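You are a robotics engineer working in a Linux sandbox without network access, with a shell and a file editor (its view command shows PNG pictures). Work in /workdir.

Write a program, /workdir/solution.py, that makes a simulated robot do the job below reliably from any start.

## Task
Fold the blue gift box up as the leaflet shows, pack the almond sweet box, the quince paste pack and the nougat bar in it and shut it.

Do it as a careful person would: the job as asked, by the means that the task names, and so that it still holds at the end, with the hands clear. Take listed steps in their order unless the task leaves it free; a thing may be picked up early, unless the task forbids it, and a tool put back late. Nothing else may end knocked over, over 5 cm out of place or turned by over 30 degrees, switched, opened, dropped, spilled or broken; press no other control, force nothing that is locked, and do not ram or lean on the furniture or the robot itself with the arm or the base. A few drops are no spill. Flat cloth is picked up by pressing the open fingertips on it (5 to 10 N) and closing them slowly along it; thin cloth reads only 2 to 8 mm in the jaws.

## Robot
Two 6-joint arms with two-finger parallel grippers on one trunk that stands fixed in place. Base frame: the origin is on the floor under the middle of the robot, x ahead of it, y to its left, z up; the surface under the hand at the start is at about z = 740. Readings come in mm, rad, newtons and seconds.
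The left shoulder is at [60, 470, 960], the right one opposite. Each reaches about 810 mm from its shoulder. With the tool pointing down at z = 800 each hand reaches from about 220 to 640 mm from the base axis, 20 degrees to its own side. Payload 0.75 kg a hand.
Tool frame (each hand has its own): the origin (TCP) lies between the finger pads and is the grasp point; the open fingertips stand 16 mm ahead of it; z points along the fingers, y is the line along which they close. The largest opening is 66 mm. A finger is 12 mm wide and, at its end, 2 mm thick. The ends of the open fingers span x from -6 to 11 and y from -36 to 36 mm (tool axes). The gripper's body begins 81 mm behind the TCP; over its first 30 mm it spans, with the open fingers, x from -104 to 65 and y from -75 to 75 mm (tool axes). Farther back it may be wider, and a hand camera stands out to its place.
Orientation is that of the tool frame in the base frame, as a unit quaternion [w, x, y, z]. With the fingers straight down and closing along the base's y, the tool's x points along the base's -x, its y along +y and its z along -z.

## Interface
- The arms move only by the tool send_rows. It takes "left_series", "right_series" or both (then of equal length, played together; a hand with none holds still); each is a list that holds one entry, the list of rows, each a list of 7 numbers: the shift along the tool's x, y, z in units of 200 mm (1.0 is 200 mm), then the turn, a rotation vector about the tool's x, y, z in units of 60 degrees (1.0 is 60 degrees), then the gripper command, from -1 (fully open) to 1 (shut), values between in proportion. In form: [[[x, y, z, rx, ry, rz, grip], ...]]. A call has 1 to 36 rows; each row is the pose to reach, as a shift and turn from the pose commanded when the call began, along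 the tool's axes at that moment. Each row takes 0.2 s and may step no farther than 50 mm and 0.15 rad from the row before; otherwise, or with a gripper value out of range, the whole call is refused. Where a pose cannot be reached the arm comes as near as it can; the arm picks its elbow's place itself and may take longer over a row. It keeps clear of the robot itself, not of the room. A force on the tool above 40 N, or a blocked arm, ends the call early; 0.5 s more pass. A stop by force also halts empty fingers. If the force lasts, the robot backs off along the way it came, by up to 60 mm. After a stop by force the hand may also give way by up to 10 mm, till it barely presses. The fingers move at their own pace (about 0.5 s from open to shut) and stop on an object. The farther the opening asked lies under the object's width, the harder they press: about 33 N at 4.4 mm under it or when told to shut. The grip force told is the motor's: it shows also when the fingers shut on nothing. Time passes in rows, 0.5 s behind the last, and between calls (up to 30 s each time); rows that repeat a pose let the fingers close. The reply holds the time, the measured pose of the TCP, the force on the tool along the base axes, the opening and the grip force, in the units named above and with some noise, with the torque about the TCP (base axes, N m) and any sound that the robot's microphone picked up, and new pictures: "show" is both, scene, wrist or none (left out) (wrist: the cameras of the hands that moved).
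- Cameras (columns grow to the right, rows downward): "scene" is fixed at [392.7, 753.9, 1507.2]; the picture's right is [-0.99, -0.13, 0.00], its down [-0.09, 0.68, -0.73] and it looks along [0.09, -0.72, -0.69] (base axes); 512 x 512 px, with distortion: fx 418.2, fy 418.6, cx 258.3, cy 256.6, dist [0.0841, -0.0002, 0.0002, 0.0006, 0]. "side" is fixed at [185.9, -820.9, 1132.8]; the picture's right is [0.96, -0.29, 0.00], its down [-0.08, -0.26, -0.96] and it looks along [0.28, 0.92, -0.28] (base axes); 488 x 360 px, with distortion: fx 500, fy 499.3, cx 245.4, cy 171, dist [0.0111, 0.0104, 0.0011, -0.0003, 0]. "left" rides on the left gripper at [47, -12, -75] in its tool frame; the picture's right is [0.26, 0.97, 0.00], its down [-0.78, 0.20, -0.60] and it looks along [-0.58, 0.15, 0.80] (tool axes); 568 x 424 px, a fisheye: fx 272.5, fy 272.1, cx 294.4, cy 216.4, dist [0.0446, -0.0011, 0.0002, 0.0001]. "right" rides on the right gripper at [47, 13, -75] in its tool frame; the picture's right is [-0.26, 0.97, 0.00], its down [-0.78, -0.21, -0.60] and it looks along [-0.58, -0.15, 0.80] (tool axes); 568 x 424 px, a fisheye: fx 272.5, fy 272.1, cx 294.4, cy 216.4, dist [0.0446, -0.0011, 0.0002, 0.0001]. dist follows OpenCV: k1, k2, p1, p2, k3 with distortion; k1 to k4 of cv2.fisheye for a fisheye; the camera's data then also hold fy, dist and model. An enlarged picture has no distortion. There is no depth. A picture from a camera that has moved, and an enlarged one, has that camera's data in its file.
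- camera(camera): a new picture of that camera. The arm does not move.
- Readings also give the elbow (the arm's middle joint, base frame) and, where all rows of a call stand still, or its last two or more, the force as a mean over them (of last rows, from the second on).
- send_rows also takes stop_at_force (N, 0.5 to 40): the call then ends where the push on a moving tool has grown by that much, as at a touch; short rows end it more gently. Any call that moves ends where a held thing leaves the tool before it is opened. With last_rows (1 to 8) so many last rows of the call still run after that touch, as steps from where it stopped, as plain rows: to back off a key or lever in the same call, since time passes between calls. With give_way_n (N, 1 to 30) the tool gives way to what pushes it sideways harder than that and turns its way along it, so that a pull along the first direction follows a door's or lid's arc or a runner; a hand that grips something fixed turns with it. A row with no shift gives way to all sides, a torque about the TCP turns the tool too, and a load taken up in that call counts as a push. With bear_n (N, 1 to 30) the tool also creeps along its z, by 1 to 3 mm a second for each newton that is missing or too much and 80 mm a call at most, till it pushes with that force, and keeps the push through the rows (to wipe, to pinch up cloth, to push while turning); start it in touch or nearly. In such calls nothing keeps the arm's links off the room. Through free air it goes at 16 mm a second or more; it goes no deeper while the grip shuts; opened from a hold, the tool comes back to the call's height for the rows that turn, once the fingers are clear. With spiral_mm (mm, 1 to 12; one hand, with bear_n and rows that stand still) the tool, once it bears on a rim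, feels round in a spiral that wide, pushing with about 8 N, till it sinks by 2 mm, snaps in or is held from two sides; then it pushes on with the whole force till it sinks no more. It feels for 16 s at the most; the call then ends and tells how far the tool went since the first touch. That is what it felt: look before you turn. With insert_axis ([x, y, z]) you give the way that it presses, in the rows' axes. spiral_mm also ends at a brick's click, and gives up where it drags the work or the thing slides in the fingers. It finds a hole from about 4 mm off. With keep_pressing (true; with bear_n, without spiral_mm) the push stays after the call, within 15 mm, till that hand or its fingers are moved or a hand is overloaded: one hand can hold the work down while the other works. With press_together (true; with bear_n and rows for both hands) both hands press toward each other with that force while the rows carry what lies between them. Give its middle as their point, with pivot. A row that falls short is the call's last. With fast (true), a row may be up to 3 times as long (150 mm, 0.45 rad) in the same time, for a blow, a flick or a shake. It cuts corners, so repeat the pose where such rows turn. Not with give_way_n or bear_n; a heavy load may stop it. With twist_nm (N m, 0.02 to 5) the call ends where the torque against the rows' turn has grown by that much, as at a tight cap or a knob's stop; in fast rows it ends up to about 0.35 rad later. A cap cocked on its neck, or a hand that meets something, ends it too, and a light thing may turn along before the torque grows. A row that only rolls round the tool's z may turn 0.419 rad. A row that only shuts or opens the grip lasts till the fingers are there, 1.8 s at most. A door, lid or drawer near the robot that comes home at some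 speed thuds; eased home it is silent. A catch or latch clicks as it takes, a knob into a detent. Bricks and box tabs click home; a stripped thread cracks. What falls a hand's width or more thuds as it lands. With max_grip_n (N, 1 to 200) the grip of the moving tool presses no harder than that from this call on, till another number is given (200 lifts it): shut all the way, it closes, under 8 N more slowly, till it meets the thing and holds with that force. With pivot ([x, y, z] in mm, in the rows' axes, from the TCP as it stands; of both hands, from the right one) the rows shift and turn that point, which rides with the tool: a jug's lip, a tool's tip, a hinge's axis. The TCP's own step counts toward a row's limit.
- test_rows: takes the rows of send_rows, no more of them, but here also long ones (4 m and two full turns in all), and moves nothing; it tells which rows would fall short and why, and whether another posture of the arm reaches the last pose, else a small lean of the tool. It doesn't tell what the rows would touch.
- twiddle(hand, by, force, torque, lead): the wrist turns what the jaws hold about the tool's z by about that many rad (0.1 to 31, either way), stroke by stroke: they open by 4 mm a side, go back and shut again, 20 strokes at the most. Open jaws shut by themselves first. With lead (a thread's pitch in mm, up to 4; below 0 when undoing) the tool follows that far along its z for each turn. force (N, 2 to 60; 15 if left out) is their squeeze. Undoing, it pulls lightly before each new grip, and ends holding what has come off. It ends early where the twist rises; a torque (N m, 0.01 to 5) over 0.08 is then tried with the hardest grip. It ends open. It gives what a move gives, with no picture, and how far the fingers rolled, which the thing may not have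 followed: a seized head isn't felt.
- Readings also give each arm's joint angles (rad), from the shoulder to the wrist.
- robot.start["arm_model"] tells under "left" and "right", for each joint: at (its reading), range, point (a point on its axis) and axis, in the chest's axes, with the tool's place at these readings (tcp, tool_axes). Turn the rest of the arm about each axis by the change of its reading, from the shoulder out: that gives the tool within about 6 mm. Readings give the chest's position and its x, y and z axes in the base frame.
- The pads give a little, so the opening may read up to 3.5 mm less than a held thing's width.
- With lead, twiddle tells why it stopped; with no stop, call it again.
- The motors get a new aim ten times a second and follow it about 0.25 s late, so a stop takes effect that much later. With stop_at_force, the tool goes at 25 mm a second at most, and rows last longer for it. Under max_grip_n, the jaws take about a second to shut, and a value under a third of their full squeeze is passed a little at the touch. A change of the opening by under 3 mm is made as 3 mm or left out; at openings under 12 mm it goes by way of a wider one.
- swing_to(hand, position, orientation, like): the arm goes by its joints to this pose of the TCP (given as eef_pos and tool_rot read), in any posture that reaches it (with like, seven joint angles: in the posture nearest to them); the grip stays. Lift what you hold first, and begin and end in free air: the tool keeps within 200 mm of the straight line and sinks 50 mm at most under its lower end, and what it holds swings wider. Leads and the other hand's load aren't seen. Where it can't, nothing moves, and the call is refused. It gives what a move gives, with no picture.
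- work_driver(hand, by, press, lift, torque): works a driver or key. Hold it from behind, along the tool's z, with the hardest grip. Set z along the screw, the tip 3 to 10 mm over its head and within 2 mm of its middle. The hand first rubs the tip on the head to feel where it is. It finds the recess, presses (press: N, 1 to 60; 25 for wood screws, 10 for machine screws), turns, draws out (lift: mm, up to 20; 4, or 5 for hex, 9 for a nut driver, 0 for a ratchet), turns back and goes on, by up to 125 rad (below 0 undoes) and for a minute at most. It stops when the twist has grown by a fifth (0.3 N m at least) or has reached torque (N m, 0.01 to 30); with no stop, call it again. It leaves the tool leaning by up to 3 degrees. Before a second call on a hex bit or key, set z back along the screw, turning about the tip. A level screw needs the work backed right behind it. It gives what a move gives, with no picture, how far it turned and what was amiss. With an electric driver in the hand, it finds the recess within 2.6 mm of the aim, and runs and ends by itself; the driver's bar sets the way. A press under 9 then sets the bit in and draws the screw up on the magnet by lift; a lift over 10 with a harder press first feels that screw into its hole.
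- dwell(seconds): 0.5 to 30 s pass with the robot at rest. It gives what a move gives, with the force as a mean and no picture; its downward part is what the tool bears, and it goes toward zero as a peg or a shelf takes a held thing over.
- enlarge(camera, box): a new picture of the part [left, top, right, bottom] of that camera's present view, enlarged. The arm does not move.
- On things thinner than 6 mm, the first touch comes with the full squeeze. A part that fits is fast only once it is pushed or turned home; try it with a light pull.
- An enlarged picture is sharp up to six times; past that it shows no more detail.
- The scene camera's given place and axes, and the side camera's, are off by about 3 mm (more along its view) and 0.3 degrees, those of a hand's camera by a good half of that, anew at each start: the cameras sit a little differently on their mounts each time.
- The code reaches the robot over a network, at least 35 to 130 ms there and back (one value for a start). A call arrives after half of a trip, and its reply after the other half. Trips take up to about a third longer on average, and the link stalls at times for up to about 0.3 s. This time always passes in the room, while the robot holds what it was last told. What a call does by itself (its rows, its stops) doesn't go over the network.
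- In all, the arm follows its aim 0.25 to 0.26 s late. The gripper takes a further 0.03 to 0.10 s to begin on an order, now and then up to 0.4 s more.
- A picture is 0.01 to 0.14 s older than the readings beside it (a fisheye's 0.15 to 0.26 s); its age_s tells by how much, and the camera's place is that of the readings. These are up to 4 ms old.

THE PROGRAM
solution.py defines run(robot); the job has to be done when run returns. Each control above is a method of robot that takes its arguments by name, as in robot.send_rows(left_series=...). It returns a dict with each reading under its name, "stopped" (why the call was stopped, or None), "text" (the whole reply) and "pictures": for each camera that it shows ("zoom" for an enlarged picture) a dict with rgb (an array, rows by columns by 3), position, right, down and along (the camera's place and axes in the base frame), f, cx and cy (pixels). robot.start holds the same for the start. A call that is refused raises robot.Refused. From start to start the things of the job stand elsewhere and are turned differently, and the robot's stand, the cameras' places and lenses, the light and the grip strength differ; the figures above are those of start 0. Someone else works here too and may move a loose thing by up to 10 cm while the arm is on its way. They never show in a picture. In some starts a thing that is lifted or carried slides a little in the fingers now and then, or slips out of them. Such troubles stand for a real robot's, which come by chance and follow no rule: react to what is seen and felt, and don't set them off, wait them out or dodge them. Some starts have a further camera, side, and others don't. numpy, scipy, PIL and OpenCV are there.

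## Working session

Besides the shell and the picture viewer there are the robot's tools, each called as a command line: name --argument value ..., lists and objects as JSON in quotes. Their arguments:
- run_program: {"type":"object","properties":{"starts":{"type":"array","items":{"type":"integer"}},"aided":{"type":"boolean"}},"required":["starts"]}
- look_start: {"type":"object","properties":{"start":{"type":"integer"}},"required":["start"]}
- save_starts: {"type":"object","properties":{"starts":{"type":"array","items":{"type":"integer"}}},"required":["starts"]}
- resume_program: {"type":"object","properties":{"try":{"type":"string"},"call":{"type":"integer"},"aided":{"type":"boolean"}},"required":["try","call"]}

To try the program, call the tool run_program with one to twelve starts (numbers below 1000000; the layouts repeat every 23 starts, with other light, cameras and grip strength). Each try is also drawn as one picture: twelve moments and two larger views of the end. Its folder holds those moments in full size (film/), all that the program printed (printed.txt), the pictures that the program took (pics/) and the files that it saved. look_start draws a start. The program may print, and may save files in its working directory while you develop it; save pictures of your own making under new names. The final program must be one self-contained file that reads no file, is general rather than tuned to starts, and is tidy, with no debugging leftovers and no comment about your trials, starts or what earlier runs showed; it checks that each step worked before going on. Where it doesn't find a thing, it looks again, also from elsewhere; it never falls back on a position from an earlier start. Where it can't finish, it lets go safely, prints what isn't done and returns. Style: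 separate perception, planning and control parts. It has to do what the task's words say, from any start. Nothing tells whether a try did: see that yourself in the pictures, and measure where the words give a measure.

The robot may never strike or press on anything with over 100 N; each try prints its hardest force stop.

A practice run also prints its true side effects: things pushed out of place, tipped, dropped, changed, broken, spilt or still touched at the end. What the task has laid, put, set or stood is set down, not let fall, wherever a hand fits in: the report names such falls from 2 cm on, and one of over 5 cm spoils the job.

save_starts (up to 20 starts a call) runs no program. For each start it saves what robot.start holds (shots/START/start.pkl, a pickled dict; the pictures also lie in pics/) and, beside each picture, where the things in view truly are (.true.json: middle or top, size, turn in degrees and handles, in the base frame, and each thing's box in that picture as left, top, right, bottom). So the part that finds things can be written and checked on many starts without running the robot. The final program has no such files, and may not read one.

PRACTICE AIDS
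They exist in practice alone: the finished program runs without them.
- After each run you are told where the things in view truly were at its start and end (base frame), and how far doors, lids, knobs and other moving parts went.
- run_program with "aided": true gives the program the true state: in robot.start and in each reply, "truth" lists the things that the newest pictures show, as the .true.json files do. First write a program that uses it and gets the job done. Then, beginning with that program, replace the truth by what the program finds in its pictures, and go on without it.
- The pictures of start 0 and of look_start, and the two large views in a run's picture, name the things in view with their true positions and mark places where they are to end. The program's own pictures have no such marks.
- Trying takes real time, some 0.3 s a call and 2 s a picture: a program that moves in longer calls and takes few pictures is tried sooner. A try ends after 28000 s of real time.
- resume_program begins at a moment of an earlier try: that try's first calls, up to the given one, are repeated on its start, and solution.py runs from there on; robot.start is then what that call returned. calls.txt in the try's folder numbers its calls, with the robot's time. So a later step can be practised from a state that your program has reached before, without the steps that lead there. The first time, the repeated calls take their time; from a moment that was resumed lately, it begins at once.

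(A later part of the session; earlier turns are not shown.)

```bash
cd /workdir; cat src/arm.py; cat src/track.py
```

```text
# ---------------------------------------------------------------- control: the arms
JOINTS = [0, 1, 3, 4, 5, 6]
# How far friction keeps each joint from its aim (rad) when it moves up or down.
LAG_UP = np.array([-4.2, -6.7, -9.6, -2.5, 0.0, -5.5]) * 1e-3
LAG_DOWN = np.array([5.3, 17.0, 7.6, 3.5, 4.0, 6.0]) * 1e-3
STIFFNESS = np.array([80, 180, 180, 60, 80, 30]) * 1e3  # of the joints, N mm / rad


class Mishap(Exception):
    """A move that went wrong. The step may be tried again."""


class OutOfReach(Mishap):
    """A pose that the arm cannot take."""


class Trouble(Exception):
    """A step that cannot be completed."""


class Link:
    """The robot's controls, its latest readings, and the number of clicks that it has heard."""

    def __init__(self, robot):
        self.robot, self.readings, self.clicks = robot, dict(robot.start), 0

    def call(self, control, **arguments):
        try:
            reply = getattr(self.robot, control)(**arguments)
        except self.robot.Refused as refusal:
            raise Mishap(f"{control} was refused: {refusal}") from None
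        self.readings.update(reply)
        self.clicks += sum(line.count("click") for line in reply["text"].splitlines() if line.startswith("heard"))
        return reply

    def wait(self, seconds):
        self.call("dwell", seconds=seconds)


class Chain:
    """The kinematics of one arm."""

    def __init__(self, model, chest):
        self.at = np.array(model["at"])[JOINTS]
        self.range = np.array(model["range"])[JOINTS]
        self.points = np.array(model["point"])[JOINTS] + chest
        self.axes = np.array([unit(model["axis"][j]) for j in JOINTS])
        u, _, v = np.linalg.svd(np.array(model["tool_axes"]).T)
        self.home = frame(u @ v, np.array(model["tcp"]) + chest)
        self.offset = np.zeros(6)  # the true joint angles less those that are read

    def links(self, q):
        """The tool's pose, and each joint's point and axis."""
        rot, pos, points, axes = np.eye(3), np.zeros(3), [], []
        for p, a, d in zip(self.points, self.axes, q - self.at):
            points.append(rot @ p + pos)
            axes.append(rot @ a)
            rot = rot @ rot_of(a * d)
            pos = points[-1] - rot @ p
        return frame(rot, pos) @ self.home, np.array(points), np.array(axes)

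    def pose(self, q):
        return self.links(q)[0]

    def solve(self, pose, q):
        """The joint angles near q that give the pose, or come nearest to it."""
        q = np.array(q, float)
        for _ in range(40):
            now, points, axes = self.links(q)
            error = np.r_[pose[:3, 3] - now[:3, 3], 200 * vec_of(pose[:3, :3] @ now[:3, :3].T)]
            if np.abs(error).max() < 0.01:
                break
            jac = np.vstack([np.cross(axes, now[:3, 3] - points).T, 200 * axes.T])
            step = np.linalg.solve(jac.T @ jac + 4 * np.eye(6), jac.T @ error)
            q += step * min(1, 0.4 / np.abs(step).max())
            q[2] = max(q[2], 0.15)
        return q

    def posture(self, pose):
        """The joint angles for a pose, with the elbow up and the wrist not flipped."""
        q = self.solve(pose, self.at)
        if q[4] < 0:
            q = self.solve(pose, q * [1, 1, 1, 1, -1, 1] + [0, 0, 0, np.pi, 0, np.pi])
        return np.radians(wrap(np.degrees(q)))

    def reaches(self, pose, q):
        return (np.linalg.norm(self.pose(q)[:3, 3] - pose[:3, 3]) < 1
                and (q > self.range[:, 0] + 0.04).all() and (q < self.range[:, 1] - 0.04).all())


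def spaced(start, goals, step, angle=0.11, least=1):
    """Poses from start through the goals, at most step (mm) and angle (rad) apart."""
    out = []
    for goal in goals:
        length = np.linalg.norm(goal[:3, 3] - start[:3, 3])
        rotation = np.linalg.norm(vec_of(start[:3, :3].T @ goal[:3, :3]))
        n = max(1, least, int(np.ceil(max(length / step, rotation / angle))))
        out += [blend(start, goal, (i + 1) / n) for i in range(n)]
        start = goal
    return out


class Arm:
    """Moves one hand in true coordinates, allowing for joint offsets and friction."""

    def __init__(self, link, name):
        self.link, self.readings, self.name, self.side = link, link.readings, name, SIDE[name]
        self.chain = Chain(self.readings["arm_model"][name], np.array(self.readings["chest position"]))
        self.mount = np.eye(4)
        self.camera = inv(self.read) @ Picture(self.readings["pictures"][name]).pose
        self.asked_gap = FULL_GAP
        self.other = None
        self.forget_aim()

    def forget_aim(self):
        self.sent, self.goal, self.push, self.lag = self.read, self.pose, np.zeros(3), np.zeros(6)

    def recalibrate(self, offset, mount):
        self.goal = self.chain.pose(self.chain.solve(self.goal, self.q + self.offset) - self.offset + offset)
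        self.chain.offset, self.mount = offset, mount

    @property
    def offset(self):
        return self.chain.offset

    @property
    def read(self):
        w, x, y, z = self.readings[self.name + "_tool_rot"]
        return frame(Rotation.from_quat([x, y, z, w]).as_matrix(), self.readings[self.name + "_eef_pos"])

    @property
    def q(self):
        return self.chain.solve(self.read, np.array(self.readings[self.name + "_joint angles"])[JOINTS])

    @property
    def pose(self):
        return self.chain.pose(self.q + self.offset)

    @property
    def height(self):
        """Of the fingers' ends over the table."""
        return apply(self.goal, TIP * EZ)[2] - TABLE_Z

    @property
    def gap(self):
        return self.readings[self.name + "_finger_gap"]

    @property
    def squeeze(self):
        return self.readings[self.name + "_grasp_force"]

    @property
    def force(self):
        return np.array(self.readings[self.name + "_wrist_force"])

    def series(self, poses, gaps):
        """This hand's argument of send_rows."""
        steps = [inv(self.sent) @ pose for pose in poses]
        return {self.name + "_series": [[[*(d[:3, 3] / 200).tolist(), *(vec_of(d[:3, :3]) / (np.pi / 3)).tolist(),
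                                          float(1 - 2 * gap / FULL_GAP)] for d, gap in zip(steps, gaps)]]}

    def send(self, poses, gaps, **options):
        stopped = self.link.call("send_rows", **self.series(poses, gaps), **options)["stopped"]
        self.sent = self.read if stopped else poses[-1]
        if stopped:
            push, self.push = self.push, np.zeros(3)
            self.other.press_again(0.85 if self.other.overloaded(stopped) else 1)
            self.push = push
        return stopped

    def lead(self, poses, pushes):
        """What to command so that the hand comes to the given poses and pushes so hard there."""
        q, lag, out = self.q, self.lag, []
        for pose, push in zip(poses, pushes):
            new = self.chain.solve(pose, q + self.offset) - self.offset
            _, points, axes = self.chain.links(new)
            down = LAG_DOWN.copy()
            down[1] += 7.5e-5 * (np.linalg.norm((points[4] - points[1])[:2]) - 430)
            bend = np.cross(axes, apply(pose, TIP * EZ) - points) @ push / STIFFNESS
            lag = lag + np.clip(np.abs(new - q) / 0.004, 0, 1) * (np.where(new > q, LAG_UP, down) - lag)
            q = new
            out.append(self.chain.pose(q + bend - lag))
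        return out, lag

    def move(self, goals, step=35, gap=None, push=None, free=True, stay=0, carrying=False, **options):
        """Goes along straight lines through the goals. A stop on the way is a Mishap.

        gap is the opening of the jaws and push the force of the fingertips, each one in all or
        one for each goal; free says that the hand ends in free air, so that its readings tell
        what was last commanded.
        """
        goals = [goals] if isinstance(goals, np.ndarray) else list(goals)
        widths = np.broadcast_to(self.asked_gap if gap is None else gap, len(goals))
        forces = np.broadcast_to(0.0 if push is None else push, (len(goals), 3))
        poses, gaps, pushes = [], [], []
        for goal, width, force in zip(goals, widths, forces):
            start, before = (poses[-1], pushes[-1]) if poses else (self.goal, self.push)
            part = spaced(start, [goal], step, least=int(np.linalg.norm(force - before) / 3))
            poses += part
            gaps += [width] * len(part)
            pushes += list(np.linspace(before, force, len(part) + 1)[1:])
        for series in (poses, gaps, pushes):
            series += series[-1:] * stay
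        stops = 0
        while poses:
            count = min(len(poses), 30)
            while True:
                led, lag = self.lead(poses[:count], pushes)
                parts = [spaced(a, [b], 48, 0.145) for a, b in zip([self.sent] + led, led)]
                if sum(map(len, parts)) <= 36:
                    break
                count -= 3
            self.asked_gap = gaps[count - 1]
            stopped = self.send(sum(parts, []), [g for g, part in zip(gaps, parts) for _ in part], **options)
            if stopped:
                # Card that yields between the jaws is reported as a thing that has left them.
                stops += 1
                if carrying or stops > 8 or not ("left the tool" in stopped or self.other.overloaded(stopped)):
                    self.forget_aim()
                    raise Mishap(stopped)
                row = int(re.search(r"row (\d+)", stopped).group(1))
                count = int(np.searchsorted(np.cumsum([len(part) for part in parts]), row))
            else:
                self.goal, self.push, self.lag = poses[count - 1], pushes[count - 1], lag
                if free and push is None:
                    self.sent = blend(self.sent, self.chain.pose(self.q - lag), 0.7)
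            poses, gaps, pushes = poses[count:], gaps[count:], pushes[count:]

    def overloaded(self, stopped):
        """Whether a stop is due to this hand's push."""
        return self.push.any() and f"({self.name} hand): the force" in stopped

    def press_again(self, share):
        """A stop takes back the commands of both hands: this one takes up a share of its push again."""
        self.sent = self.read
        if self.push.any():
            push, self.push = share * self.push, np.zeros(3)
            self.move(self.goal, push=push)

    def bear(self, pose, force):
        """Sets the fingertips down at pose, and presses till force is read. Returns the push that this takes."""
        push = force / 3.5
        self.move([pose] * 2, push=[-2 * EZ, -push * EZ], step=3)
        push += np.clip(0.8 * (force - self.force[2]), -2, force / 2)
        self.move(pose, push=-push * EZ)
        return push

    def settle(self, within=1.5):
        for _ in range(2):
            if np.linalg.norm(self.pose[:3, 3] - self.goal[:3, 3]) > within:
                self.move(self.goal, stay=1)

    def route(self, goal):
        """Poses on the way to a goal in free air: the fingers on a straight line, the joints evenly."""
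        first, last = self.q + self.offset, self.chain.posture(goal)
        if not self.chain.reaches(goal, last):
            raise OutOfReach(f"the {self.name} arm does not reach where it has to go")
        start, way = self.goal, []
        n = 2 + int(max(np.abs(last - first).max() / 0.1, np.linalg.norm(goal[:3, 3] - start[:3, 3]) / 33))
        for s in np.linspace(0, 1, n):
            pose = self.chain.pose((1 - s) * first + s * last)
            pose[:3, 3] = (1 - s) * start[:3, 3] + s * goal[:3, 3]
            way.append(pose)
        return way

    def jaws(self, gap, rows=3, **options):
        self.asked_gap = gap
        self.send([self.sent] * rows, [gap] * rows, **options)

    def bodies(self):
        """The corners of convex bodies that cover the hand and the end of the forearm."""
        pose, points, _ = self.chain.links(self.q + self.offset)
        forearm = [cuboid(p - 45, p + 45) for p in (points[4], points[4] + 180 * unit(points[2] - points[4]))]
        parts = [finger_corners(self.gap + 4, side) for side in (1, -1)] + [
            cuboid((-30, -80, -100), (62, 80, -68)), cuboid((-130, -28, -140), (30, 28, -85)),
            cuboid((-42, -42, -240), (42, 42, -90))]
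        return [apply(pose, part) for part in parts] + [np.vstack(forearm)]

    def look(self):
        """A picture from the hand's camera, with the camera's true pose."""
        self.link.wait(0.5)
        picture = Picture(self.link.call("camera", camera=self.name)["pictures"][self.name])
        picture.hand, picture.q, picture.given = self.name, self.q, picture.pose
        picture.tool, picture.gap = self.pose, self.gap
        picture.pose = self.camera_pose(picture.q, picture.given, self.offset, self.mount)
        return picture

    def camera_pose(self, q, given, offset, mount):
        return self.chain.pose(q + offset) @ inv(self.chain.pose(q)) @ given @ mount


def move_together(ways, pushes):
    """Moves the arms in step. Both map each arm to a list; the poses lie close together."""
    link, count = next(iter(ways)).link, len(next(iter(ways.values())))
    for part in (slice(first, first + 28) for first in range(0, count, 28)):
        series, led = {}, {}
        for arm, way in ways.items():
            led[arm], arm.lag = arm.lead(way[part], pushes[arm][part])
        paths = {arm: [arm.sent, *led[arm]] for arm in ways}
        counts = np.max([[len(spaced(a, [b], 45, 0.14)) for a, b in zip(path, path[1:])] for path in paths.values()], 0)
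        for arm, path in paths.items():
            rows = [row for a, b, n in zip(path, path[1:], counts) for row in spaced(a, [b], 45, 0.14, n)]
            series.update(arm.series(rows, [arm.asked_gap] * len(rows)))
            arm.sent, arm.goal, arm.push = rows[-1], ways[arm][part][-1], pushes[arm][part][-1]
        stopped = link.call("send_rows", **series)["stopped"]
        if stopped:
            for arm in ways:
                arm.forget_aim()
            raise Mishap(stopped)


# ---------------------------------------------------------------- perception: the box at any stage
def panel_rings():
    """For each panel: points round its outline, the outward normals of the sides between them,
    and which of those sides are cut (and so show the brown core of the card)."""
    rings = []
    for name, (parent, point, axis, outline) in PANELS.items():
        ring = np.vstack([np.linspace(a, b, int(np.linalg.norm(b - a) / 18) + 2)[:-1]
                          for a, b in zip(outline, np.roll(outline, -1, axis=0))])
        sides = np.roll(ring, -1, axis=0) - ring
        middles = ring + sides / 2
        normals = sides[:, ::-1] * [1, -1]
        normals *= np.sign(np.sum(normals * (middles - ring.mean(0))))
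        cut = np.ones(len(ring), bool)
        for other, (above, at, along, _) in PANELS.items():
            if above == name or (other == name and parent):
                cut &= np.abs((middles - at[:2]) @ np.cross(EZ, along)[:2]) > 0.6
        rings.append((np.vstack([np.c_[ring, np.full(len(ring), z)] for z in (0, CARD)]), normals, cut))
    return rings


RINGS = panel_rings()
SLOTS = np.array([[(su * u, sv * v, CARD) for u, v in ((17.7, 79.7), (41.7, 79.7), (41.7, 84.3), (17.7, 84.3))]
                  for su in (1, -1) for sv in (1, -1)])


def back_to_front(places, corners, pixels):
    """The order in which to paint the panels, given in the camera's frame."""
    normals = np.array([m[:3, 2] for m in places])
    offsets = np.array([m[:3, 2] @ apply(m, CARD / 2 * EZ) for m in places])
    heights = [(points @ normals.T - offsets) * -np.sign(offsets) for points in corners]
    behind, before = np.array([h.max(0) < 3.5 for h in heights]), np.array([h.min(0) > -3.5 for h in heights])
    low, high = np.array([p.min(0) for p in pixels]), np.array([p.max(0) for p in pixels])
    hides = ~behind & ~before.T & ((low[:, None] < high) & (high[:, None] > low)).all(2)
    left, order = list(range(len(places))), []
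    while left:
        order.append(left.pop(int(np.argmin(hides[np.ix_(left, left)].sum(1)))))
    return order


def blue_share(rgb):
    """From 0 to 1: how surely each pixel shows the box's blue, in any light."""
    return np.clip((blueness(rgb) / (20.0 + rgb[..., 2] + rgb[..., 0]) + 0.02) / 0.18, 0, 1).astype(np.float32)


class BoxView:
    """A picture from a hand, to be compared with drawings of the box. hidden are convex bodies in the way."""

    def __init__(self, picture, hidden=()):
        self.picture, self.blue = picture, blue_share(picture.rgb)
        covered = finger_mask(picture)
        for corners in hidden:
            if apply(inv(picture.pose), corners)[:, 2].min() > 10:
                fill_hull(covered, picture, corners)
        grid = np.stack(np.meshgrid(*map(np.arange, picture.size)), -1)
        light = cv2.GaussianBlur(picture.rgb.max(-1).astype(np.float32), (5, 5), 1)
        self.clear = ((covered < 0.5) & picture.holds(grid)) * np.clip((light - 10) / 14, 0, 1)

    def draw(self, box, angles, zoom):
        """1 where the box would show its blue."""
        base = inv(self.picture.pose) @ box
        places = [base @ m for m in fold(angles).values()]
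        corners = [apply(m, ring) for m, (ring, _, _) in zip(places, RINGS)] + [apply(base, SLOTS.reshape(-1, 3))]
        pixels = (16 * ((self.picture.pixels(np.vstack(corners)) + 0.5) * zoom - 0.5)).round().astype(np.int32)
        pixels = np.split(pixels, np.cumsum([len(c) for c in corners[:-1]]))
        image = np.zeros((self.picture.size[::-1] * zoom).astype(int), np.uint8)
        for k in back_to_front(places, corners[:-1], pixels[:-1]):
            (ring, normals, cut), eye = RINGS[k], inv(places[k])[:3, 3]
            under, over = pixels[k].reshape(2, -1, 2)
            after = np.arange(1, len(cut) + 1) % len(cut)
            sides = np.stack([under, under[after], over[after], over], 1)
            facing = ((eye[:2] - ring[:len(cut), :2]) * normals).sum(1) > 0
            for chosen, value in ((facing & ~cut, 255), (facing & cut, 0)):
                if chosen.any():
                    cv2.fillPoly(image, sides[chosen], value, shift=4)
            if abs(eye[2] - CARD / 2) > CARD:
                cv2.fillPoly(image, [over if eye[2] > 0 else under], 255, shift=4)
            if k == 0:
                cv2.fillPoly(image, pixels[-1].reshape(-1, 4, 2), 0, shift=4)
        return image

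    def misfit(self, box, angles, shrink):
        """Drawing less picture, at 1 / shrink of the picture's size."""
        zoom = 2 if shrink < 3 else 1
        drawn = cv2.resize(self.draw(box, angles, zoom), tuple(self.picture.size), interpolation=cv2.INTER_AREA)
        error = (drawn.astype(np.float32) / 255 - self.blue) * self.clear
        return cv2.GaussianBlur(cv2.resize(error, None, fx=1 / shrink, fy=1 / shrink, interpolation=cv2.INTER_AREA),
                                (5, 5), 0.8).ravel() * shrink

    def agreement(self, box, angles):
        """The share of blue, drawn or seen near the drawing, that is both; and the drawn area in pixels."""
        drawn = self.draw(box, angles, 1) / np.float32(255)
        near = cv2.dilate(drawn, np.ones((25, 25), np.uint8)) * self.clear
        return ((np.minimum(drawn, self.blue) * near).sum() / (1 + (np.maximum(drawn, self.blue) * near).sum()),
                (drawn * self.clear).sum())


def disagreement(views, box, angles, shrink=2):
    return sum(np.square(view.misfit(box, angles, shrink)).sum() for view in views)


def refine_box(views, box, angles, free, shrinks=(8, 8, 4, 4, 4, 2, 2, 2), firm=0.01):
    """Fits the box's place and the angles of the free creases; firm is the cost of changing them."""
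    def state(x):
        return box @ frame(rot_of(np.radians(x[2] / 2) * EZ), [x[0], x[1], 0]), {
            **angles, **{name: angles.get(name, 0) + 1.5 * d for name, d in zip(free, x[3:])}}

    def misfit(x, shrink):
        return np.concatenate([view.misfit(*state(x), shrink) for view in views])

    def slope(x, r, axis, shrink):
        """Of the misfit along one axis, from a step that moves no edge farther than it is blurred."""
        for step in (0.4 + shrink / 4) * np.array([1, 0.4, 0.16]):
            change = misfit(x + step * axis, shrink) - r
            if np.abs(change).max() < 0.4 * shrink:
                break
        return change / step

    x = np.zeros(3 + len(free))
    prior = np.r_[np.full(3, firm), np.full(len(free), 0.25 + min(firm, 1))]
    for shrink in shrinks:
        r = misfit(x, shrink)
        jac = np.stack([slope(x, r, axis, shrink) for axis in np.eye(len(x))], 1)
        moving = jac.any(1)
        jac = jac[moving]
        change = -np.linalg.solve(jac.T @ jac + np.diag(prior + 0.3), jac.T @ r[moving] + prior * x)
        x = min((x + s * change for s in (0, 0.5, 1.2, 2.5)),
                key=lambda y: np.square(misfit(y, shrink)).sum() + prior @ y ** 2)
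    return state(x)


def search_box(views, box, angles, span):
    """The likeliest place of a box that has been pushed aside, and turned by up to span degrees."""
    points = box_points(np.eye(4), angles)[::2]
    shifts = np.mgrid[-140:141:10, -140:141:10, 0:1].reshape(3, -1).T
    maps = [cv2.blur((2 * view.blue - 1.3) * view.clear, (9, 9)) for view in views]
    options = []
    for yaw in range(-span, span + 1, 6):
        turned = box @ turn(EZ, yaw)
        score = 0
        for view, image in zip(views, maps):
            px = view.picture.project(apply(turned, points) + shifts[:, None])
            score = score + (view.picture.sample(image, px) * view.picture.holds(px)).sum(1)
        options += [frame(pos=shifts[k]) @ turned for k in np.argsort(score)[-3:]]
    return min(options, key=lambda place: disagreement(views, place, angles, 8))


def track_box(views, box, angles, free, before, held=False):
    """The box's place and angles, and how well they explain the views (0 to 1).

    before gives other angles for some creases: those that they still have if the last step failed.
    held says that a hand has kept the box in its place.
    """
    doubts = [{name: angle} for name, angle in before.items()] + [before] * (len(before) > 1)
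    # With all walls up, little of the outline tells a shift of the box from a tilt of its lid.
    firm = 0.01 if angles["left outer"] < 78 else 25 if held else 12

    def agreement(state):
        shares, areas = np.array([view.agreement(*state) for view in views]).T
        return shares @ areas / (1 + areas.sum())

    def resolved(place, found, margin):
        """Tries the doubtful creases at all angles; leaving the expected ones has to pay by margin."""
        for doubt in doubts[::-1]:
            span = max(10, *(abs(doubt[name] - angles[name]) for name in doubt))
            options = [{**found, **{name: angles[name] + s * (doubt[name] - angles[name]) for name in doubt}}
                       for s in np.arange(-21, span + 10, 3) / span]
            found = min([found] + options, key=lambda option: disagreement(views, place, option)
                        + margin * min(1, max(abs(option[name] - angles[name]) for name in doubt) / 30))
        return found

    def fitted(place):
        place, _ = refine_box(views, place, angles, [], (8, 8, 4, 4), firm)
        return refine_box(views, place, resolved(place, angles, 60), free, firm=firm)

    place, found = fitted(box)
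    for enough, span in ((0.96, 60), (0.86 if firm < 1 else 0.7, 180)):
        if agreement((place, found)) < enough:
            other = fitted(search_box(views, box, angles, span))
            if disagreement(views, *other) + 30 * firm < disagreement(views, place, found):
                place, found = other
    best = refine_box(views, place, resolved(place, found, 12), free, (4, 4, 2, 2), firm)
    return *best, agreement(best)
```

```bash
cd /workdir; python3 - <<'E'
import cv2,numpy as np
d='runs/076_start107/pics/'
n=['793_left','802_right','812_left','815_left','819_right','845_left','848_left','859_left','862_left','869_left','875_left','878_left']
ims=[]
for k in n:
    im=cv2.imread(d+k+'.png'); cv2.putText(im,k,(10,30),0,1,(0,0,255),2); ims.append(im)
cv2.imwrite('view/m.png',np.vstack([np.hstack(ims[i:i+3]) for i in range(0,12,3)]))
n=['891_left','894_left','898_right','918_left','921_left','925_right','944_left','947_left','951_right','971_left','974_left','974_left']
ims=[]
for k in n:
    im=cv2.imread(d+k+'.png'); cv2.putText(im,k,(10,30),0,1,(0,0,255),2); ims.append(im)
cv2.imwrite('view/n.png',np.vstack([np.hstack(ims[i:i+3]) for i in range(0,12,3)]))
E
cat runs/076_start107/calls.txt | sed -n '700,835p' | awk '{printf "%s:%s ", $1, substr($4,1,3)}'; cat runs/076_start107/pics/845_left.json
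```

```text
700:sen 701:sen 702:dwe 703:cam 704:sen 705:dwe 706:cam 707:sen 708:sen 709:dwe 710:cam 711:sen 712:sen 713:sen 714:sen 715:sen 716:sen 717:sen 718:sen 719:sen 720:sen 721:sen 722:sen 723:sen 724:sen 725:dwe 726:cam 727:sen 728:dwe 729:cam 730:sen 731:sen 732:sen 733:sen 734:sen 735:sen 736:dwe 737:cam 738:sen 739:sen 740:sen 741:sen 742:sen 743:sen 744:sen 745:sen 746:dwe 747:cam 748:sen 749:dwe 750:cam 751:sen 752:sen 753:dwe 754:cam 755:sen 756:sen 757:sen 758:sen 759:sen 760:sen 761:sen 762:sen 763:sen 764:sen 765:dwe 766:sen 767:sen 768:sen 769:sen 770:sen 771:sen 772:sen 773:sen 774:dwe 775:sen 776:sen 777:sen 778:dwe 779:cam 780:sen 781:dwe 782:cam 783:sen 784:sen 785:sen 786:sen 787:sen 788:dwe 789:sen 790:sen 791:sen 792:dwe 793:cam 794:sen 795:dwe 796:cam 797:sen 798:sen 799:sen 800:sen 801:sen 802:dwe 803:cam 804:sen 805:sen 806:sen 807:dwe 808:cam 809:sen 810:dwe 811:cam 812:sen 813:sen 814:sen 815:sen 816:sen 817:sen 818:sen 819:sen 820:sen 821:sen 822:sen 823:dwe 824:cam 825:sen 826:dwe 827:cam 828:sen 829:sen 830:dwe 831:cam 832:sen 833:sen 834:sen 835:sen {"position": [261.7, 115.2, 1095.3], "right": [-0.2508, 0.9481, -0.1956], "down": [0.7747, 0.3177, 0.5467], "along": [0.5805, -0.0144, -0.8141], "f": 272.5, "cx": 294.4, "cy": 216.4, "fy": 272.1, "dist": [0.0446, -0.0011, 0.0002, 0.0001], "model": "fisheye", "age_s": 0.194}
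```

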